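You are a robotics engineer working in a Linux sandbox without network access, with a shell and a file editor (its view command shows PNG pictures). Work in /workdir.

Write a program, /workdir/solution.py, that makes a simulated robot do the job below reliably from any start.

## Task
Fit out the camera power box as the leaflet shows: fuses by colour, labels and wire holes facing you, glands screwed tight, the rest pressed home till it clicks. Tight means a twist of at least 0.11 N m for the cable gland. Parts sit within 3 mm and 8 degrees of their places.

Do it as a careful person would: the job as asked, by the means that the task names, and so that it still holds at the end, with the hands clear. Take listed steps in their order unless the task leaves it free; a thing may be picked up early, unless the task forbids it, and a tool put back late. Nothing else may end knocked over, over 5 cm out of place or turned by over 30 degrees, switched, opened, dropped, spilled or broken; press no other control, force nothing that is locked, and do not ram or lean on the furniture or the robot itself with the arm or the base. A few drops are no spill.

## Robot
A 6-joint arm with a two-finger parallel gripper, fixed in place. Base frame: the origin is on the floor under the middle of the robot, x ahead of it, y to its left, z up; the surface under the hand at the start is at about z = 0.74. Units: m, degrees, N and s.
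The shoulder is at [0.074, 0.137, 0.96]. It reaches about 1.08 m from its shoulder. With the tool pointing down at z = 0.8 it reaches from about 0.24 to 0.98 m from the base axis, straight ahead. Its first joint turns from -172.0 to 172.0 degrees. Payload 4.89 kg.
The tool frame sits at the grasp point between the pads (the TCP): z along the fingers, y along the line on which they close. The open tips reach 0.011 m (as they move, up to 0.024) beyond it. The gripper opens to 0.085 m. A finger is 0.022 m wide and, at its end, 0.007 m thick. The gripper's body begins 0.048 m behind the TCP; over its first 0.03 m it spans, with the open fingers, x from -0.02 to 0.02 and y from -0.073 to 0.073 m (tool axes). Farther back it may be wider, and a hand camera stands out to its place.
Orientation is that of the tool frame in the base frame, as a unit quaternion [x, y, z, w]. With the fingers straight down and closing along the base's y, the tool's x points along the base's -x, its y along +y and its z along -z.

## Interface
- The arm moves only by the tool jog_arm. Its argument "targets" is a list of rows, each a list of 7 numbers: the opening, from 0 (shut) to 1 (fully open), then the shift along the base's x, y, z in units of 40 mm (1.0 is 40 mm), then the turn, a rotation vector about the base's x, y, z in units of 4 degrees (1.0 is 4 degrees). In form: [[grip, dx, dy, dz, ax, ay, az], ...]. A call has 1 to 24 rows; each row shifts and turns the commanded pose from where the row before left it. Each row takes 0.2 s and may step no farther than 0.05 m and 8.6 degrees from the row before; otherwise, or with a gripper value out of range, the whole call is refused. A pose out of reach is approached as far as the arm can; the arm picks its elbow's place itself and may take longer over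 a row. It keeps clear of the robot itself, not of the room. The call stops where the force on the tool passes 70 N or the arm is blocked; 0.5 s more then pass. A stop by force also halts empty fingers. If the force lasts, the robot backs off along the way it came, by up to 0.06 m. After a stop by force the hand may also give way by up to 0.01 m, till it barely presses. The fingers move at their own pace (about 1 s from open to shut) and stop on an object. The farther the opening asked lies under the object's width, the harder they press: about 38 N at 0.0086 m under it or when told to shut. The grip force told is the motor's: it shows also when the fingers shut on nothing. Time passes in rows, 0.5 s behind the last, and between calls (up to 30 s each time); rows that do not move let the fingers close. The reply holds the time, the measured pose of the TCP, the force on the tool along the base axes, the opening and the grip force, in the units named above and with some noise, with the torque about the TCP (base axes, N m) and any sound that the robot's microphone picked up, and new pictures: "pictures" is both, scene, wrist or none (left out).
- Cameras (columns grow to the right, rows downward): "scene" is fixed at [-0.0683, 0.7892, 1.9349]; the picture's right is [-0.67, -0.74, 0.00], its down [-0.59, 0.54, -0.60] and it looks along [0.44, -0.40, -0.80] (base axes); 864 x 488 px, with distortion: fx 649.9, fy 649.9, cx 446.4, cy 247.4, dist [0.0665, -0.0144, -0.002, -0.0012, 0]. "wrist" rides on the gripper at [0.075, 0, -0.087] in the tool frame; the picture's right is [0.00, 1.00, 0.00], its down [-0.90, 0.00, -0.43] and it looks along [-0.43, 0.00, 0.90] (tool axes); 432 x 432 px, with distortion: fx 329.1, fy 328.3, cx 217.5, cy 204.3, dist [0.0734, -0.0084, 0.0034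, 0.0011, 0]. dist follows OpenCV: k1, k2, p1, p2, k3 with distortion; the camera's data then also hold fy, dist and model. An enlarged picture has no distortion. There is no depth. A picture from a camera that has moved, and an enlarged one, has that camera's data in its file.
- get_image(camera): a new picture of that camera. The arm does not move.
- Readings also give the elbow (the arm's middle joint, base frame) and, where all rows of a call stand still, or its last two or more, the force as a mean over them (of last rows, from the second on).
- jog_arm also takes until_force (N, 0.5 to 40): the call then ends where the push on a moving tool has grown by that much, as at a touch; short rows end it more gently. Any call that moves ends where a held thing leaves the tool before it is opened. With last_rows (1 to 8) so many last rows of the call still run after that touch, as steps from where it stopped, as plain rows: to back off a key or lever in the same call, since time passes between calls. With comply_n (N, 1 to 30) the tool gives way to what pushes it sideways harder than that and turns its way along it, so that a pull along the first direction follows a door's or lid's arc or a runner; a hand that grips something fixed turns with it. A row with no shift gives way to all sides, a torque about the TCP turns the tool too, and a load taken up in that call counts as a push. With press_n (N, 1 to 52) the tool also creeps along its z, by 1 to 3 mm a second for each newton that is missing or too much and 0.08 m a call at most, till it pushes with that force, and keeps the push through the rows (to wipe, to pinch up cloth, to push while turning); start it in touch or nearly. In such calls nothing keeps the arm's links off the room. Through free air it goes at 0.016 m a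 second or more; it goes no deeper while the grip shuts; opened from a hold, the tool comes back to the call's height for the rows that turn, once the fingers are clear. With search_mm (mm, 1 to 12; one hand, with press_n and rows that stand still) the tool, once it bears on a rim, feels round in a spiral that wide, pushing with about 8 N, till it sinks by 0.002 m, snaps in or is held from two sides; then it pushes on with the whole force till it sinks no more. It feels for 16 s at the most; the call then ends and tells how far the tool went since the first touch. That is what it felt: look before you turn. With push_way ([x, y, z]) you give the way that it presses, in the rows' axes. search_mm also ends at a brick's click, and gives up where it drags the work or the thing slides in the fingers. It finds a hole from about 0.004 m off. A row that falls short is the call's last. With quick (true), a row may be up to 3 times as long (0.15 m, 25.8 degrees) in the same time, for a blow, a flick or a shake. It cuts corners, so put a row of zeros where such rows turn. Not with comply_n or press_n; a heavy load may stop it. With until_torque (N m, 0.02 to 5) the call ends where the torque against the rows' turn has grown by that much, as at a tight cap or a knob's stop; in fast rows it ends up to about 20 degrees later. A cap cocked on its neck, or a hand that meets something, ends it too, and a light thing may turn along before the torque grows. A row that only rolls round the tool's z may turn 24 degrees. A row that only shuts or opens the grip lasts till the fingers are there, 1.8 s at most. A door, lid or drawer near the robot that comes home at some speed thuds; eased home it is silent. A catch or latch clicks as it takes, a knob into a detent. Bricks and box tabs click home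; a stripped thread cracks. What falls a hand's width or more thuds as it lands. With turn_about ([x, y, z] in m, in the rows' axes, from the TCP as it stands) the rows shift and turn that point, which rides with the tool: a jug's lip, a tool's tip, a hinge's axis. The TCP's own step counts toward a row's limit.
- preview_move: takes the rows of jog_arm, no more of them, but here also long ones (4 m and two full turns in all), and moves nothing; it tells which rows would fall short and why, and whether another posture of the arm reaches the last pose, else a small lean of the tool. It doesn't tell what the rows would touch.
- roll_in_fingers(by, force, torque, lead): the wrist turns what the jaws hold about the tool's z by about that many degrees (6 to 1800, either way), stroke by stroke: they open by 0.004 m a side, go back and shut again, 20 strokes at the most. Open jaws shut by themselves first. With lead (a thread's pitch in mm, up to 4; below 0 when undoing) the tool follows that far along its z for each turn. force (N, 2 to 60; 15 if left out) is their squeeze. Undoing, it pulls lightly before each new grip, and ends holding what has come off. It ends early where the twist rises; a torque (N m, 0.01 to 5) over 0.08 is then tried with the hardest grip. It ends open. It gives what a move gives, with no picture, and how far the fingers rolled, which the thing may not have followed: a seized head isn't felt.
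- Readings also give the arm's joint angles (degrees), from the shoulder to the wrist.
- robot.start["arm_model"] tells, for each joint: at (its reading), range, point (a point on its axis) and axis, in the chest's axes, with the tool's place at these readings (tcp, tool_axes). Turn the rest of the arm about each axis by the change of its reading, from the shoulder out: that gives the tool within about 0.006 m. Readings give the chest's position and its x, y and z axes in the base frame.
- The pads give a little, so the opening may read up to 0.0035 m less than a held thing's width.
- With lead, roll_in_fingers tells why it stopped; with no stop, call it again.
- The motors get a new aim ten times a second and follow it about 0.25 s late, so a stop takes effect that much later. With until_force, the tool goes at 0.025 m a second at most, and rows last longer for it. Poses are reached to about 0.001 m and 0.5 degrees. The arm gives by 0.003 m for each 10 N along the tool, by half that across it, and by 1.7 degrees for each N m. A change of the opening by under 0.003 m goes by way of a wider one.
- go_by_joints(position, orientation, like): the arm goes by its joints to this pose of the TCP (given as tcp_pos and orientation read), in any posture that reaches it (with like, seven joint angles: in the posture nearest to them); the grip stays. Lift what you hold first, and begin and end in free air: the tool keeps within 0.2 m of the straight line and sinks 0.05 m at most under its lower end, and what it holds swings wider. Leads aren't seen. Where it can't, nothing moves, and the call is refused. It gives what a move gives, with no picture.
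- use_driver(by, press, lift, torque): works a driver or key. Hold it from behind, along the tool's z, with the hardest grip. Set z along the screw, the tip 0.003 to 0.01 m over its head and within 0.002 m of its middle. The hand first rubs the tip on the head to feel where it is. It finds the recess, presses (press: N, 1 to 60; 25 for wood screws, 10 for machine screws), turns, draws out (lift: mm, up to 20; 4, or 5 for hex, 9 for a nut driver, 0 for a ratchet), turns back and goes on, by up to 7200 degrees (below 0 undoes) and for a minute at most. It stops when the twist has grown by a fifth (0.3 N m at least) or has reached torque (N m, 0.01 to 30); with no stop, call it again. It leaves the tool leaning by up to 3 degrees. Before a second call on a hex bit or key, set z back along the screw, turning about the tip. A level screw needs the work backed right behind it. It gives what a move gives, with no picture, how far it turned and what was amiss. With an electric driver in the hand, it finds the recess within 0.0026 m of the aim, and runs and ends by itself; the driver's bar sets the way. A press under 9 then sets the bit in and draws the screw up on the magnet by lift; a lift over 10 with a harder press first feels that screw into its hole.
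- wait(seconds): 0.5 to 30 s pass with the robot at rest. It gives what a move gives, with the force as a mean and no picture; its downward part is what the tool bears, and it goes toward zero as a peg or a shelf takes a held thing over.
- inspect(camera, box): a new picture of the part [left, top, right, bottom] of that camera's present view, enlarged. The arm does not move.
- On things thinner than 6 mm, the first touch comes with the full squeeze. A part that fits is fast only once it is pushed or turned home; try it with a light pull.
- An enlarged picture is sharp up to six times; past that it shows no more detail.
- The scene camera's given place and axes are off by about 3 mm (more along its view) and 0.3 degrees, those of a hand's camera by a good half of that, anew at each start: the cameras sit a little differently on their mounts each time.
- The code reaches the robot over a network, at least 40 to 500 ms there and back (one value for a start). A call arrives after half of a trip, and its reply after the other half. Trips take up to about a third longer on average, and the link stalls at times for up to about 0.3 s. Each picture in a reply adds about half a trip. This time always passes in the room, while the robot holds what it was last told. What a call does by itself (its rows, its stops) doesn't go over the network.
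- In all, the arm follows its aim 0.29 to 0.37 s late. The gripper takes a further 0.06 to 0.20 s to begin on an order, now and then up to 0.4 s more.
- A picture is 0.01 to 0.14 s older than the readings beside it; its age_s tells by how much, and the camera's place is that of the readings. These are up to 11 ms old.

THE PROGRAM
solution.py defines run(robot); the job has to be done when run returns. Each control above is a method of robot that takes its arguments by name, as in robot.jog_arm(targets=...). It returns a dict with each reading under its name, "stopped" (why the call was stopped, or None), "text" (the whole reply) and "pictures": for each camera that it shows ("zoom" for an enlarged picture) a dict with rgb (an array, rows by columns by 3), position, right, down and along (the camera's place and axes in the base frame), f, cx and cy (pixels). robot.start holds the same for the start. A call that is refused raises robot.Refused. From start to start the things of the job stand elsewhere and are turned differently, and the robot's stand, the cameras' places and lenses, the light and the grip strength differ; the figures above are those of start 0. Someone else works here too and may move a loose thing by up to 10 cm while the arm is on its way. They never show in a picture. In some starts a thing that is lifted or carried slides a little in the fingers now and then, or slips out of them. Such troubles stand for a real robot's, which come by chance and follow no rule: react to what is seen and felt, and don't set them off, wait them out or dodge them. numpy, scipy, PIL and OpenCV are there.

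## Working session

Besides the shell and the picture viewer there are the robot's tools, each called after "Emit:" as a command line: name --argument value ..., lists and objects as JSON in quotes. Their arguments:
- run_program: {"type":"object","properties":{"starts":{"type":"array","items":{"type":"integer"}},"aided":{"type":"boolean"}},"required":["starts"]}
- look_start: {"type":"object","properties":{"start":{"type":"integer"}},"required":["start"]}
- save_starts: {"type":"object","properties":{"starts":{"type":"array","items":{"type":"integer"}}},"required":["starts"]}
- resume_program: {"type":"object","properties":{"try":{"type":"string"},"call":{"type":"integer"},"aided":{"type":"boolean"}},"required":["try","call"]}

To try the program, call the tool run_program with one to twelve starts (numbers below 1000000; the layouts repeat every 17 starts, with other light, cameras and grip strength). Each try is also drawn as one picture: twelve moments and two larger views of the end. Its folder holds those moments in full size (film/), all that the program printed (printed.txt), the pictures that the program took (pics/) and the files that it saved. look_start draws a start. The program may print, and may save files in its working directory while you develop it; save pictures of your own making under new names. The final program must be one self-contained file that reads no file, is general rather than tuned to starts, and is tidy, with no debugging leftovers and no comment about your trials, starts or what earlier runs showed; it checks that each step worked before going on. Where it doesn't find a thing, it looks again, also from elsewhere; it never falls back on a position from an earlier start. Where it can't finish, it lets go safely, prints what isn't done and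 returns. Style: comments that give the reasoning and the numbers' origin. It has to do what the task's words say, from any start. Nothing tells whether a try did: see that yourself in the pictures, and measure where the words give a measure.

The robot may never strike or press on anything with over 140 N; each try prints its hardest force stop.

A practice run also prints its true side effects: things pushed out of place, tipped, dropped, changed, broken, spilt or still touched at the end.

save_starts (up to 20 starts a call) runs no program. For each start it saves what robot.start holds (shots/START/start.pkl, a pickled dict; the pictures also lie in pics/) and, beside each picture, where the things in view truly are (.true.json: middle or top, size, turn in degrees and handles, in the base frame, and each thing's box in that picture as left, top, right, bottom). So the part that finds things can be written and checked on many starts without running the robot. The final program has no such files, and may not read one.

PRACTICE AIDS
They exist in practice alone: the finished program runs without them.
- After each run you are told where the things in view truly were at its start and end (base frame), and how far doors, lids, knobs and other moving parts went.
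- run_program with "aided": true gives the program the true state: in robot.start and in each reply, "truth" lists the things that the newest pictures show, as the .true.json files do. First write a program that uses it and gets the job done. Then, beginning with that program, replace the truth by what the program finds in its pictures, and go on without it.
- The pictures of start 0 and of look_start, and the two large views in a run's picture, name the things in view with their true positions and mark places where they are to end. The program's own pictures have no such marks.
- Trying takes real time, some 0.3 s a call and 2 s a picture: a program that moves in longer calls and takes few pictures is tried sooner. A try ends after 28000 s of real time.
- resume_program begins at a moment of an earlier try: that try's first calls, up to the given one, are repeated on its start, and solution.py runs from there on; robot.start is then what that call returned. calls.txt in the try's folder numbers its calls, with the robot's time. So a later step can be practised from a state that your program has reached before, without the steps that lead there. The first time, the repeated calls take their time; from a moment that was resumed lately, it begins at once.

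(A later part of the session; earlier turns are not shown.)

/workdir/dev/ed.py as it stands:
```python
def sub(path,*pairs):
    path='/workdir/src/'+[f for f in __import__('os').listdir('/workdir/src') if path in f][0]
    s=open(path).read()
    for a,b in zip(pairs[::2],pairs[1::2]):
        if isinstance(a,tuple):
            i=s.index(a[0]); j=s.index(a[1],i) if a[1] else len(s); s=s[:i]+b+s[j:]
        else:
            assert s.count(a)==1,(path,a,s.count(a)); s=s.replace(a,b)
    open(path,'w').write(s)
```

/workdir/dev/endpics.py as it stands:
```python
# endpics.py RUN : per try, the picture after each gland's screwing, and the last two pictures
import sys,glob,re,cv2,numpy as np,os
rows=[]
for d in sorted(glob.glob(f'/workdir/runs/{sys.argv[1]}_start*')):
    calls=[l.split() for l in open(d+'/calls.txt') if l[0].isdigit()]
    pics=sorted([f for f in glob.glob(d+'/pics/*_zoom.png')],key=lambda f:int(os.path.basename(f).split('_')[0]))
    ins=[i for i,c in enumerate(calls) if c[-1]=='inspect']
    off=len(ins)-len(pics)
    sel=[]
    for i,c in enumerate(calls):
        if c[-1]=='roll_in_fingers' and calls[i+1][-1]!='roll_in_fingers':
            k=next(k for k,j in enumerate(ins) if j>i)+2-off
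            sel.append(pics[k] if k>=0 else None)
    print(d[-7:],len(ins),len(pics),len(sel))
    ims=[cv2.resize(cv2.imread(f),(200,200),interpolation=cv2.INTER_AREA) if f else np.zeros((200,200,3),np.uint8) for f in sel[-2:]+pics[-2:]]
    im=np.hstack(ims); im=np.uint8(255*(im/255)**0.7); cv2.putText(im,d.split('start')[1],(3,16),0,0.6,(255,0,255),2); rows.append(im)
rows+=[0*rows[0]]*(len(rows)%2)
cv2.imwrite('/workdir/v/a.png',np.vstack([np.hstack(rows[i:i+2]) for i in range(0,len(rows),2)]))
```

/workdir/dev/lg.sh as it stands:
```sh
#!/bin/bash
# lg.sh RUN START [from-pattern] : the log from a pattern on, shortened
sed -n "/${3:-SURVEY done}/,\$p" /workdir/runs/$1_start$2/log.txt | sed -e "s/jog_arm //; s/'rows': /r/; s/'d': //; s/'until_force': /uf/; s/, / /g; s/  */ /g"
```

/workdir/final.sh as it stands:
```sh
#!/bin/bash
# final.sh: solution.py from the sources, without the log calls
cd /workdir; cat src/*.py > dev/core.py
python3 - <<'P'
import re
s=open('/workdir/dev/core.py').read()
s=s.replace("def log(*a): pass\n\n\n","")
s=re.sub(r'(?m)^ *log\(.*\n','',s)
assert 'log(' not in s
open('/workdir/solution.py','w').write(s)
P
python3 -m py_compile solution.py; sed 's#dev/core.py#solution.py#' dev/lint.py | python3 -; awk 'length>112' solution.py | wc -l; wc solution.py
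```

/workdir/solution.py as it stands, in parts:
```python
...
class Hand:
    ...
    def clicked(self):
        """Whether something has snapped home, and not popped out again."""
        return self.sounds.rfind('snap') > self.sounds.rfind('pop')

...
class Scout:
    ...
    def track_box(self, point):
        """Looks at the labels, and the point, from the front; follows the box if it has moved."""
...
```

Emit:
run_program --starts '[16,23]'

```text
start 16: the program ran to its end; ended at 1621 s after 957 calls; force stops 0; side effects: none; picture: runs/015_start16/film.png
truly, at the start (base frame, m): standby battery middle [0.614, -0.14, 0.778], turned 176.0 degrees; purple blade fuse middle [0.565, 0.484, 0.751], turned 39.0 degrees; green terminal block middle [0.647, 0.696, 0.751], turned 132.0 degrees; orange blade fuse middle [0.64, 0.601, 0.751], turned -13.0 degrees; green terminal block middle [0.564, 0.391, 0.759], turned -20.0 degrees; red blade fuse middle [0.57, 0.436, 0.751], turned -26.0 degrees; green terminal block middle [0.828, 0.256, 0.759], turned 49.0 degrees; purple blade fuse middle [0.561, 0.532, 0.751], turned -62.0 degrees; green terminal block middle [0.519, 0.425, 0.751], turned -78.0 degrees; pink blade fuse middle [0.625, 0.548, 0.751], turned 53.0 degrees; green terminal block middle [0.564, 0.683, 0.751], turned 140.0 degrees; plug-in relay middle [0.572, 0.607, 0.764], turned -38.0 degrees; plug-in relay middle [0.88, 0.22, 0.756], turned -61.0 degrees; surge guard middle [0.736, 0.631, 0.761], turned 169.0 degrees; fuse cover middle [0.8, 0.49, 0.762], turned -90.0 degrees; red terminal cap middle [0.763, -0.22, 0.747], turned 46.0 degrees
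truly, at the end (base frame, m): standby battery middle [0.734, 0.147, 0.784], turned -90.0 degrees; purple blade fuse middle [0.693, 0.256, 0.772], turned 90.0 degrees; green terminal block middle [0.646, 0.229, 0.77], turned -91.0 degrees; orange blade fuse middle [0.693, 0.31, 0.772], turned 90.0 degrees; green terminal block middle [0.647, 0.31, 0.77], turned -90.0 degrees; red blade fuse middle [0.693, 0.283, 0.772], turned 90.0 degrees; green terminal block middle [0.646, 0.256, 0.77], turned -90.0 degrees; purple blade fuse middle [0.693, 0.337, 0.772], turned 90.0 degrees; green terminal block middle [0.647, 0.337, 0.77], turned -90.0 degrees; pink blade fuse middle [0.692, 0.229, 0.773], turned 90.0 degrees; green terminal block middle [0.646, 0.283, 0.77], turned -90.0 degrees; plug-in relay middle [0.746, 0.287, 0.774], turned -91.0 degrees; plug-in relay middle [0.747, 0.334, 0.774], turned -90.0 degrees; surge guard middle [0.746, 0.236, 0.78], turned -90.0 degrees; fuse cover middle [0.692, 0.283, 0.771], turned -90.0 degrees; cable gland middle [0.64, 0.124, 0.779], turned 5.0 degrees
Looking again for the gland: the gland does not go into its place.
A catch was heard to let go; the parts near it are pressed again, but none clicked.
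A catch was heard to let go; the parts near it are pressed again, but none clicked.
Looking again for the relay: the relay has slipped out of the fingers.
A catch was heard to let go; the parts near it are pressed again, but none clicked.
A catch was heard to let go; the parts near it are pressed again, but none clicked.
The box is fitted out.

start 23: the program ran to its end; ended at 1893 s after 1058 calls; force stops 0; side effects: none; picture: runs/015_start23/film.png
truly, at the start (base frame, m): standby battery middle [0.845, -0.059, 0.777], turned 69.0 degrees; purple blade fuse middle [0.661, 0.544, 0.751], turned 117.0 degrees; green terminal block middle [0.56, 0.438, 0.751], turned 28.0 degrees; orange blade fuse middle [0.683, 0.672, 0.751], turned -99.0 degrees; green terminal block middle [0.557, 0.563, 0.751], turned 139.0 degrees; red blade fuse middle [0.603, 0.474, 0.751], turned 52.0 degrees; green terminal block middle [0.631, 0.382, 0.759], turned -116.0 degrees; purple blade fuse middle [0.627, 0.672, 0.751], turned -96.0 degrees; green terminal block middle [0.628, 0.509, 0.759], turned 165.0 degrees; pink blade fuse middle [0.581, 0.643, 0.743], turned 51.0 degrees; green terminal block middle [0.616, 0.645, 0.759], turned 83.0 degrees; plug-in relay middle [0.779, 0.784, 0.756], turned 3.0 degrees; plug-in relay middle [0.574, 0.748, 0.756], turned 90.0 degrees; surge guard middle [0.77, 0.571, 0.769], turned 17.0 degrees; fuse cover middle [0.85, 0.59, 0.762], turned -90.0 degrees; red terminal cap middle [0.571, 0.248, 0.747], turned 22.0 degrees
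truly, at the end (base frame, m): standby battery middle [0.785, 0.247, 0.784], turned -90.0 degrees; purple blade fuse middle [0.742, 0.356, 0.773], turned 90.0 degrees; green terminal block middle [0.697, 0.41, 0.77], turned -90.0 degrees; orange blade fuse middle [0.744, 0.41, 0.772], turned 90.0 degrees; green terminal block middle [0.697, 0.383, 0.77], turned -90.0 degrees; red blade fuse middle [0.743, 0.383, 0.772], turned 90.0 degrees; green terminal block middle [0.697, 0.329, 0.77], turned -90.0 degrees; purple blade fuse middle [0.744, 0.437, 0.772], turned 90.0 degrees; green terminal block middle [0.697, 0.437, 0.77], turned -91.0 degrees; pink blade fuse middle [0.742, 0.329, 0.773], turned 90.0 degrees; green terminal block middle [0.697, 0.356, 0.77], turned -90.0 degrees; plug-in relay middle [0.797, 0.434, 0.774], turned -90.0 degrees; plug-in relay middle [0.797, 0.388, 0.774], turned -90.0 degrees; surge guard middle [0.797, 0.336, 0.78], turned -90.0 degrees; fuse cover middle [0.743, 0.383, 0.771], turned -90.0 degrees; cable gland middle [0.69, 0.224, 0.779], turned 155.0 degrees
A catch was heard to let go; the parts near it are pressed again, but none clicked.
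A catch was heard to let go; the parts near it are pressed again, but none clicked.
Looking again for the relay: the part slipped out on the way.
Looking again for the relay: the relay has slipped out of the fingers.
A catch was heard to let go; the parts near it are pressed again, but none clicked.
A catch was heard to let go; the parts near it are pressed again, but none clicked.
The box is fitted out.
```

```bash
cd /workdir; python3 - <<'E'
import cv2,numpy as np
ims=[cv2.imread(f'/workdir/runs/015_start{s}/film.png')[600:] for s in (16,23)]
cv2.imwrite('/workdir/v/a.png',np.vstack(ims))
E
dev/lg.sh 015 16 | grep -v "{r3 " | grep -B32 -A42 "SETBACK the gland does not go" | cut -c1-185
```

```text
 #173 t=321.0 {r11 [91.6 -363.7 -107.9]} p=[718.6 -132.4 852.6] F=[0.08 -0.97 0.12] w=27.8 g=0.0 
recheck gland #174 d [-0.1 0.12 -0.11] r [-1.59 1.09 0.52] [0.77 0.98]
 #175 t=324.2 {uf5.0 r12 [1.1 -1.0 -45.6]} p=[720.2 -133.6 806.9] F=[0.01 0.01 0.0] w=27.8 g=0.1 
recheck gland #178 d [ 0.01 -0.07 0.01] r [-0.37 0.71 -0.97] [0.7 0.94]
 #179 t=328.9 {uf5.0 r6 [0.4 -0.6 -19.2]} p=[720.0 -133.6 787.2] F=[0.22 0.06 -0.08] w=27.8 g=0.0 
recheck gland #184 d [ 0.05 0.08 -0.05] r [-0.55 0.37 -0.35] [0.79 0.92]
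 #185 t=335.6 {r1 [0.0 0.0 0.0]} p=[719.9 -133.5 788.2] F=[-0.09 -0.1 0.22] w=22.0 g=22.8 
hold gland #186 d [0.03 0.1 0.02] r [-1.15 0.45 -0.34] [0.75]
 #187 t=338.3 {r9 [-0.9 -2.1 80.1]} p=[720.0 -135.4 868.9] F=[0.01 0.0 0.28] w=22.0 g=22.5 
 #188 t=342.0 {r15 [-79.8 309.0 -1.2]} p=[638.1 174.4 866.6] F=[-0.45 0.42 0.15] w=21.6 g=22.6 
hold gland #189 d [0. 0. 0.] r [0. 0. 0.] [0.71]
 #190 t=345.8 {uf5.0 r11 [2.1 -0.3 -42.3]} p=[641.6 174.5 824.9] F=[0.0 0.4 -0.19] w=21.6 g=22.6 
hold gland #191 d [0. 0. 0.] r [0. 0. 0.] [0.71]
 #192 t=348.4 {uf5.0 r5 [-1.3 -0.4 -11.9]} p=[640.2 173.9 812.4] F=[-0.1 0.0 -0.14] w=21.6 g=22.7 
hold gland #193 d [0. 0. 0.] r [0. 0. 0.] [0.72]
AT [0.4 0.16 9.95]
 #194 t=351.0 {uf3 r16 [-0.4 -0.2 -13.3]} p=[639.8 174.2 808.9] F=[-0.3 0.4 -0.2] w=21.6 g=23.0 stopped in row 5: the force on the tool changed by as much as was asked; the commanded po
AT [-0.57 0.78 6.21] 
 #195 t=355.6 {'press_n': 5 'search_mm': 2 'push_way': [0 0 -1] r4 [0.0 0.0 0.0]} p=[639.8 174.4 808.8] F=[-0.77 1.12 4.75] w=21.6 g=23.1 stopped in row 4: it sank and bears again or is
AT [-0.44 0.6 6.12] 
 #196 t=357.9 {r8 [-1.1 0.7 58.9]} p=[638.4 174.8 867.7] F=[-0.4 -0.09 -0.05] w=21.6 g=22.8 
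hold gland #198 d [0. 0. 0.] r [0. 0. 0.] [0.69]
 #199 t=363.0 {uf5.0 r11 [0.0 0.1 -43.5]} p=[640.8 174.1 823.8] F=[-0.09 -0.1 -0.29] w=21.6 g=23.2 
hold gland #200 d [0. 0. 0.] r [0. 0. 0.] [0.71]
 #201 t=365.7 {uf5.0 r5 [-0.4 -0.5 -10.8]} p=[640.3 173.8 813.5] F=[0.19 -0.06 -0.01] w=21.6 g=22.8 
hold gland #202 d [0. 0. 0.] r [0. 0. 0.] [0.72]
AT [-0.21 0.02 11.01]
 #203 t=368.4 {uf3 r17 [0.2 -0.0 -14.4]} p=[639.8 173.8 809.1] F=[-1.2 0.7 -0.7] w=21.6 g=23.0 stopped in row 6: the force on the tool changed by as much as was asked; the commanded pos
AT [-0.32 0.25 6.42] 
 #204 t=373.7 {'press_n': 5 'search_mm': 4 'push_way': [0 0 -1] r4 [0.0 0.0 0.0]} p=[639.9 173.9 809.1] F=[-1.41 0.47 4.83] w=21.6 g=23.2 stopped in row 4: it sank and bears again or is
AT [-0.38 0.16 6.42] 
 #205 t=376.0 {r8 [-1.1 0.6 58.6]} p=[639.3 174.4 868.1] F=[0.19 0.26 0.33] w=21.6 g=22.9 
SETBACK the gland does not go into its place #205
 #206 t=379.4 {r13 [-64.1 13.8 0.0]} p=[574.9 188.8 867.3] F=[-0.2 -0.22 -0.14] w=21.6 g=23.0 
 #207 t=382.9 {uf3 r14 [0.0 0.0 -59.2]} p=[575.3 189.1 808.8] F=[-0.19 -0.05 -0.3] w=21.6 g=22.5 
 #208 t=387.8 {uf2 r24 [-0.3 -0.2 -23.7]} p=[575.1 188.5 789.7] F=[0.1 1.3 0.1] w=21.6 g=22.9 stopped in row 22: the force on the tool changed by as much as was asked; the commanded pos
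 #209 t=389.3 {r1 [0.0 0.0 0.0]} p=[575.2 188.5 789.7] F=[-0.03 0.06 0.12] w=26.6 g=0.1 
 #210 t=391.6 {r8 [-0.7 -1.2 62.8]} p=[574.5 188.3 852.0] F=[-0.57 -0.13 0.08] w=26.6 g=0.0 
 #211 t=393.5 {r6 [53.4 59.5 103.7]} p=[627.4 246.8 956.4] F=[-0.25 0.37 0.36] w=85.6 g=0.1 
box 0.3 [-0.57 -0.36 -0. ] -0.23
 #213 t=395.4 {r5 [-58.5 54.3 -58.7]} p=[568.1 300.9 896.6] F=[-0.19 0.43 -0.21] w=85.6 g=0.0 
 #215 t=397.9 {r8 [-1.2 -221.6 2.0]} p=[566.9 78.9 899.0] F=[-0.17 -0.93 0.17] w=85.6 g=0.1 
measure gland 2 0.91 0.28 [-128.97 -39.31 15.68] 0
MOVE gland True 4.1 0.0 0.0 [ 0. 0. 39.31] #216
 #217 t=400.1 {r5 [8.0 111.2 -46.9]} p=[575.2 190.7 851.4] F=[0.23 0.61 -0.05] w=27.2 g=0.1 
recheck gland #218 d [0.02 0.37 0.01] r [-0.04 -0.19 -0.24] [0.87 0.97]
 #219 t=403.4 {uf5.0 r12 [-0.1 -0.3 -45.1]} p=[576.1 190.5 807.1] F=[0.12 -0.41 -0.01] w=27.2 g=0.2 
recheck gland #222 d [ 0.01 -0.01 0.21] r [-0.07 -0.06 -0.1 ] [0.81 0.8 ]
 #223 t=408.1 {uf5.0 r6 [0.1 0.2 -18.9]} p=[575.5 191.3 787.8] F=[0.08 0.21 0.06] w=27.2 g=0.0 
recheck gland #228 d [-0.12 0.07 0.12] r [-0.08 0.02 -0.01] [0.73 0.82]
 #229 t=414.9 {r1 [0.0 0.0 0.0]} p=[574.6 190.7 787.1] F=[0.01 0.12 0.32] w=21.4 g=20.4 
hold gland #230 d [-0.28 -0.02 -0.01] r [0.53 0.32 0.27] [0.78]
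 #231 t=417.6 {r9 [-0.0 -0.9 80.2]} p=[575.1 190.2 867.0] F=[-0.23 0.18 0.27] w=21.4 g=21.5 
 #232 t=420.3 {r10 [64.4 -17.7 0.3]} p=[639.4 172.0 867.2] F=[0.13 0.23 -0.07] w=21.4 g=21.3 
hold gland #233 d [0. 0. 0.] r [0. 0. 0.] [0.75]
 #234 t=423.3 {uf5.0 r11 [0.3 0.8 -43.4]} p=[638.9 172.8 824.2] F=[0.01 0.21 0.06] w=21.4 g=21.0 
hold gland #235 d [0. 0. 0.] r [0. 0. 0.] [0.73]
 #236 t=426.0 {uf5.0 r5 [0.9 -0.2 -11.7]} p=[640.2 172.9 812.3] F=[0.11 0.31 -0.04] w=21.4 g=21.4 
hold gland #237 d [0. 0. 0.] r [0. 0. 0.] [0.74]
AT [0.33 0.25 9.84]
 #238 t=429.1 {uf3 r16 [-0.3 -0.2 -13.2]} p=[639.9 173.3 806.8] F=[-1.1 2.5 0.7] w=21.4 g=20.8 stopped in row 8: the force on the tool changed by as much as was asked; the commanded pos
AT [0.31 1. 4.55] 
AT [0.31 1. 4.55] 
PRESSED 2 [0.35 0.79 4.55] 
 #239 t=430.6 {r1 [0.0 0.0 0.0]} p=[640.4 172.4 806.7] F=[-0.68 1.09 0.03] w=26.8 g=0.1 
 #240 t=431.7 {r1 [0.0 0.0 0.0]} p=[640.4 172.5 806.7] F=[-0.19 0.02 -0.12] w=31.7 g=0.1 
 #242 roll_in_fingers t=504.0 {'by': 1440 'lead': 1.5 'torque': 0.17} p=[639.9 173.3 802.4] F=[0.17 -0.13 0.03] w=32.9 g=0.1 the twist at the wrist rose to the torque asked for ['finger
 #243 t=506.1 {r7 [-0.6 -0.3 49.2]} p=[639.6 173.1 851.4] F=[-0.27 -0.02 0.31] w=32.9 g=0.1 
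 #245 t=509.0 {r10 [-12.4 74.6 109.2]} p=[627.5 248.0 960.7] F=[-0.18 0.01 0.26] w=85.5 g=0.0 
box 0.3 [-0.08 0. -0. ] 0.08
seated gland #247 d [ 0.15 1.01 -1.3 ] r [ -0.74 0.74 -90.54] [0.69 0.9 ]
SEATED gland -55.8 [-0.33 0.94 1.3 ] [-0.25 0.65 0.43] 0.69 0.9 -0.0
PROUD gland 1.3 True 
MOVE purple fuse True 22.8 54.0 36.0 [ 0. 21.43 26.84] #247
 #248 t=513.2 {r13 [-59.7 267.9 -109.8]} p=[567.0 515.2 850.3] F=[-0.11 0.66 0.1] w=24.7 g=0.1 
```

View /workdir/v/a.png

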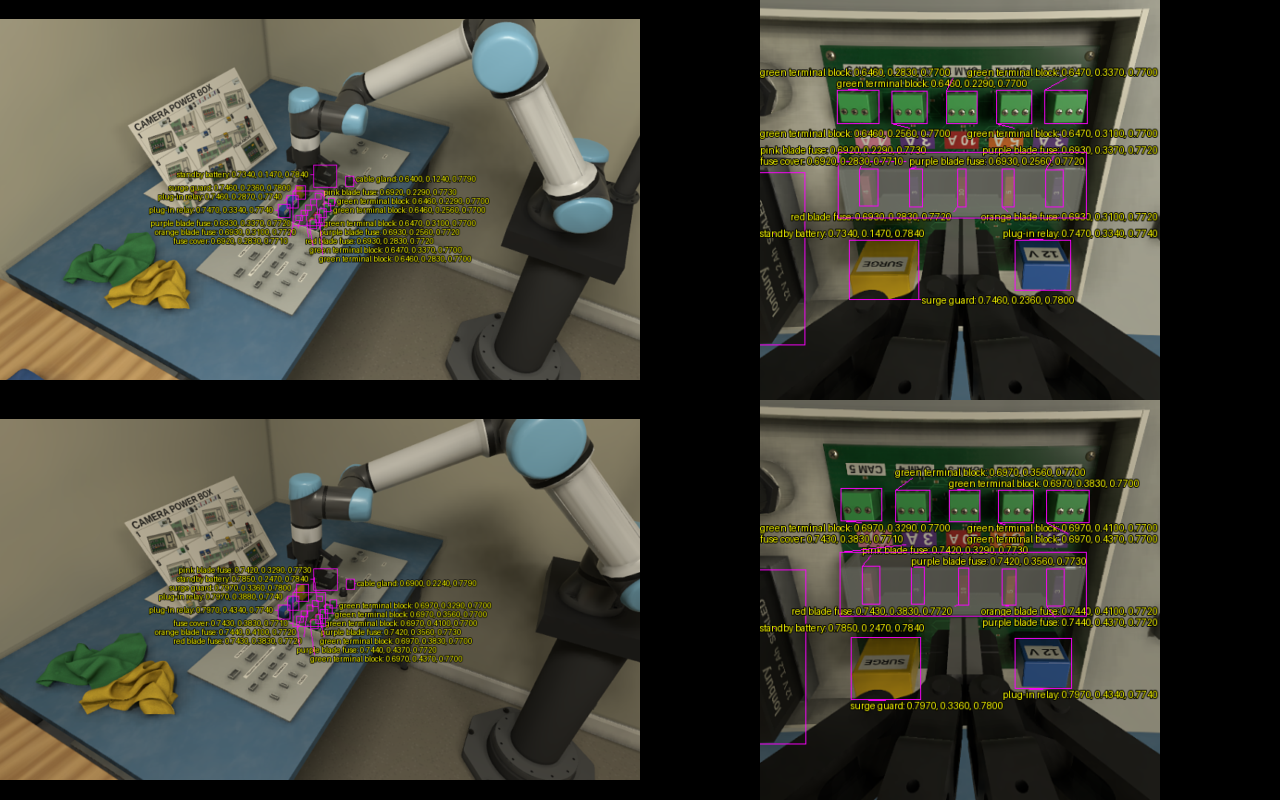

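```bash
cd /workdir; for s in 16 23; do dev/lg.sh 015 $s | awk '/FAKEPOP grey/,0' | grep uf25 | cut -c1-110; done; cat > /tmp/e.py <<'E'
import sys; sys.path.insert(0,'/workdir/dev')
from ed import sub
sub('80_',"but none clicked.')\n","but none clicked.')\n            self.scout.track_box(place)\n")
E
python3 /tmp/e.py; ./final.sh; md5sum solution.py; tail -38 solution.py
```

```text
 #935 t=1583.6 {uf25 r24 [-0.4 0.2 -21.9]} p=[701.1 147.4 845.0] F=[-0.4 0.6 1.8] w=0.0 g=12.9 stopped in row 
 #944 t=1598.7 {uf25 r24 [0.1 -0.3 -22.1]} p=[766.5 147.1 844.9] F=[-0.3 0.7 3.9] w=0.0 g=13.3 stopped in row 
 #956 t=1618.8 {uf25 r24 [-0.0 0.6 -21.6]} p=[692.4 282.9 809.2] F=[-0.6 -0.2 2.3] w=0.0 g=12.7 stopped in row
 #1045 t=1865.6 {uf25 r24 [-0.3 -0.2 -22.3]} p=[752.5 247.8 845.0] F=[-1.6 -0.4 1.9] w=0.0 g=31.6 stopped in r
 #1050 t=1876.1 {uf25 r24 [-0.4 -0.3 -22.1]} p=[818.5 246.8 845.0] F=[-0.6 -0.1 3.0] w=0.0 g=31.6 stopped in r
 #1057 t=1890.6 {uf25 r24 [0.3 -0.3 -22.3]} p=[743.1 382.0 809.3] F=[-0.9 -1.0 2.3] w=0.0 g=32.0 stopped in ro
undefined set() set()
unused {'_', 'run'}
0
  2090  13003 103951 solution.py
8ef4bfdf281ded833fbda55a1d757153  solution.py
        if not pilot.feel(shifted(tool, 3 * MM * Z)):
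            pilot.settle(shifted(tool, 3 * MM * Z))
            pilot.press(shifted(tool, -6 * MM * Z), force)
        pilot.rise()

    def mend(self):
        """Where a catch has let go, presses on the three nearest fitted parts till one clicks."""
        pilot, parts = self.pilot, [part for part in self.bench.parts if part.seated]
        # Glands and battery have no catch, and the cover shields the fuses.
        safe = [GLAND, BATTERY] + list(FUSES.values()) * any(part.kind is COVER for part in parts)
        parts = [part for part in parts if part.kind not in safe]
        pops, pilot.pops = pilot.pops, []
        for place in pops:
            pilot.sounds, spot = '', placed(pose([place]), cuboids(span(0, 0, 1, 1, 0, 1)))
            for part in sorted(parts, key=lambda part: clearance(spot, part.boxes, 1.0)[0])[:3]:
                if not pilot.clicked:
                    with suppress(Setback):
                        self.press_home(part, 25)
            if not pilot.clicked:
                print('A catch was heard to let go; the parts near it are pressed again, but none clicked.')
            self.scout.track_box(place)


def run(robot):
    try:
        fitter = Fitter(robot)
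    except Setback as setback:
        print(f'Nothing is fitted: {setback}.')
        return
    steps = leaflet(fitter.scout.fuse_kinds)
    with suppress(Setback):
        fitter.scout.survey()
        while steps and fitter.take(steps[0]):
            steps.pop(0)
            fitter.mend()
    fitter.pilot.opening = OPEN
    fitter.pilot.rise()
    print('Not fitted: ' + ', '.join(step.kind.name for step in steps) if steps else 'The box is fitted out.')
```

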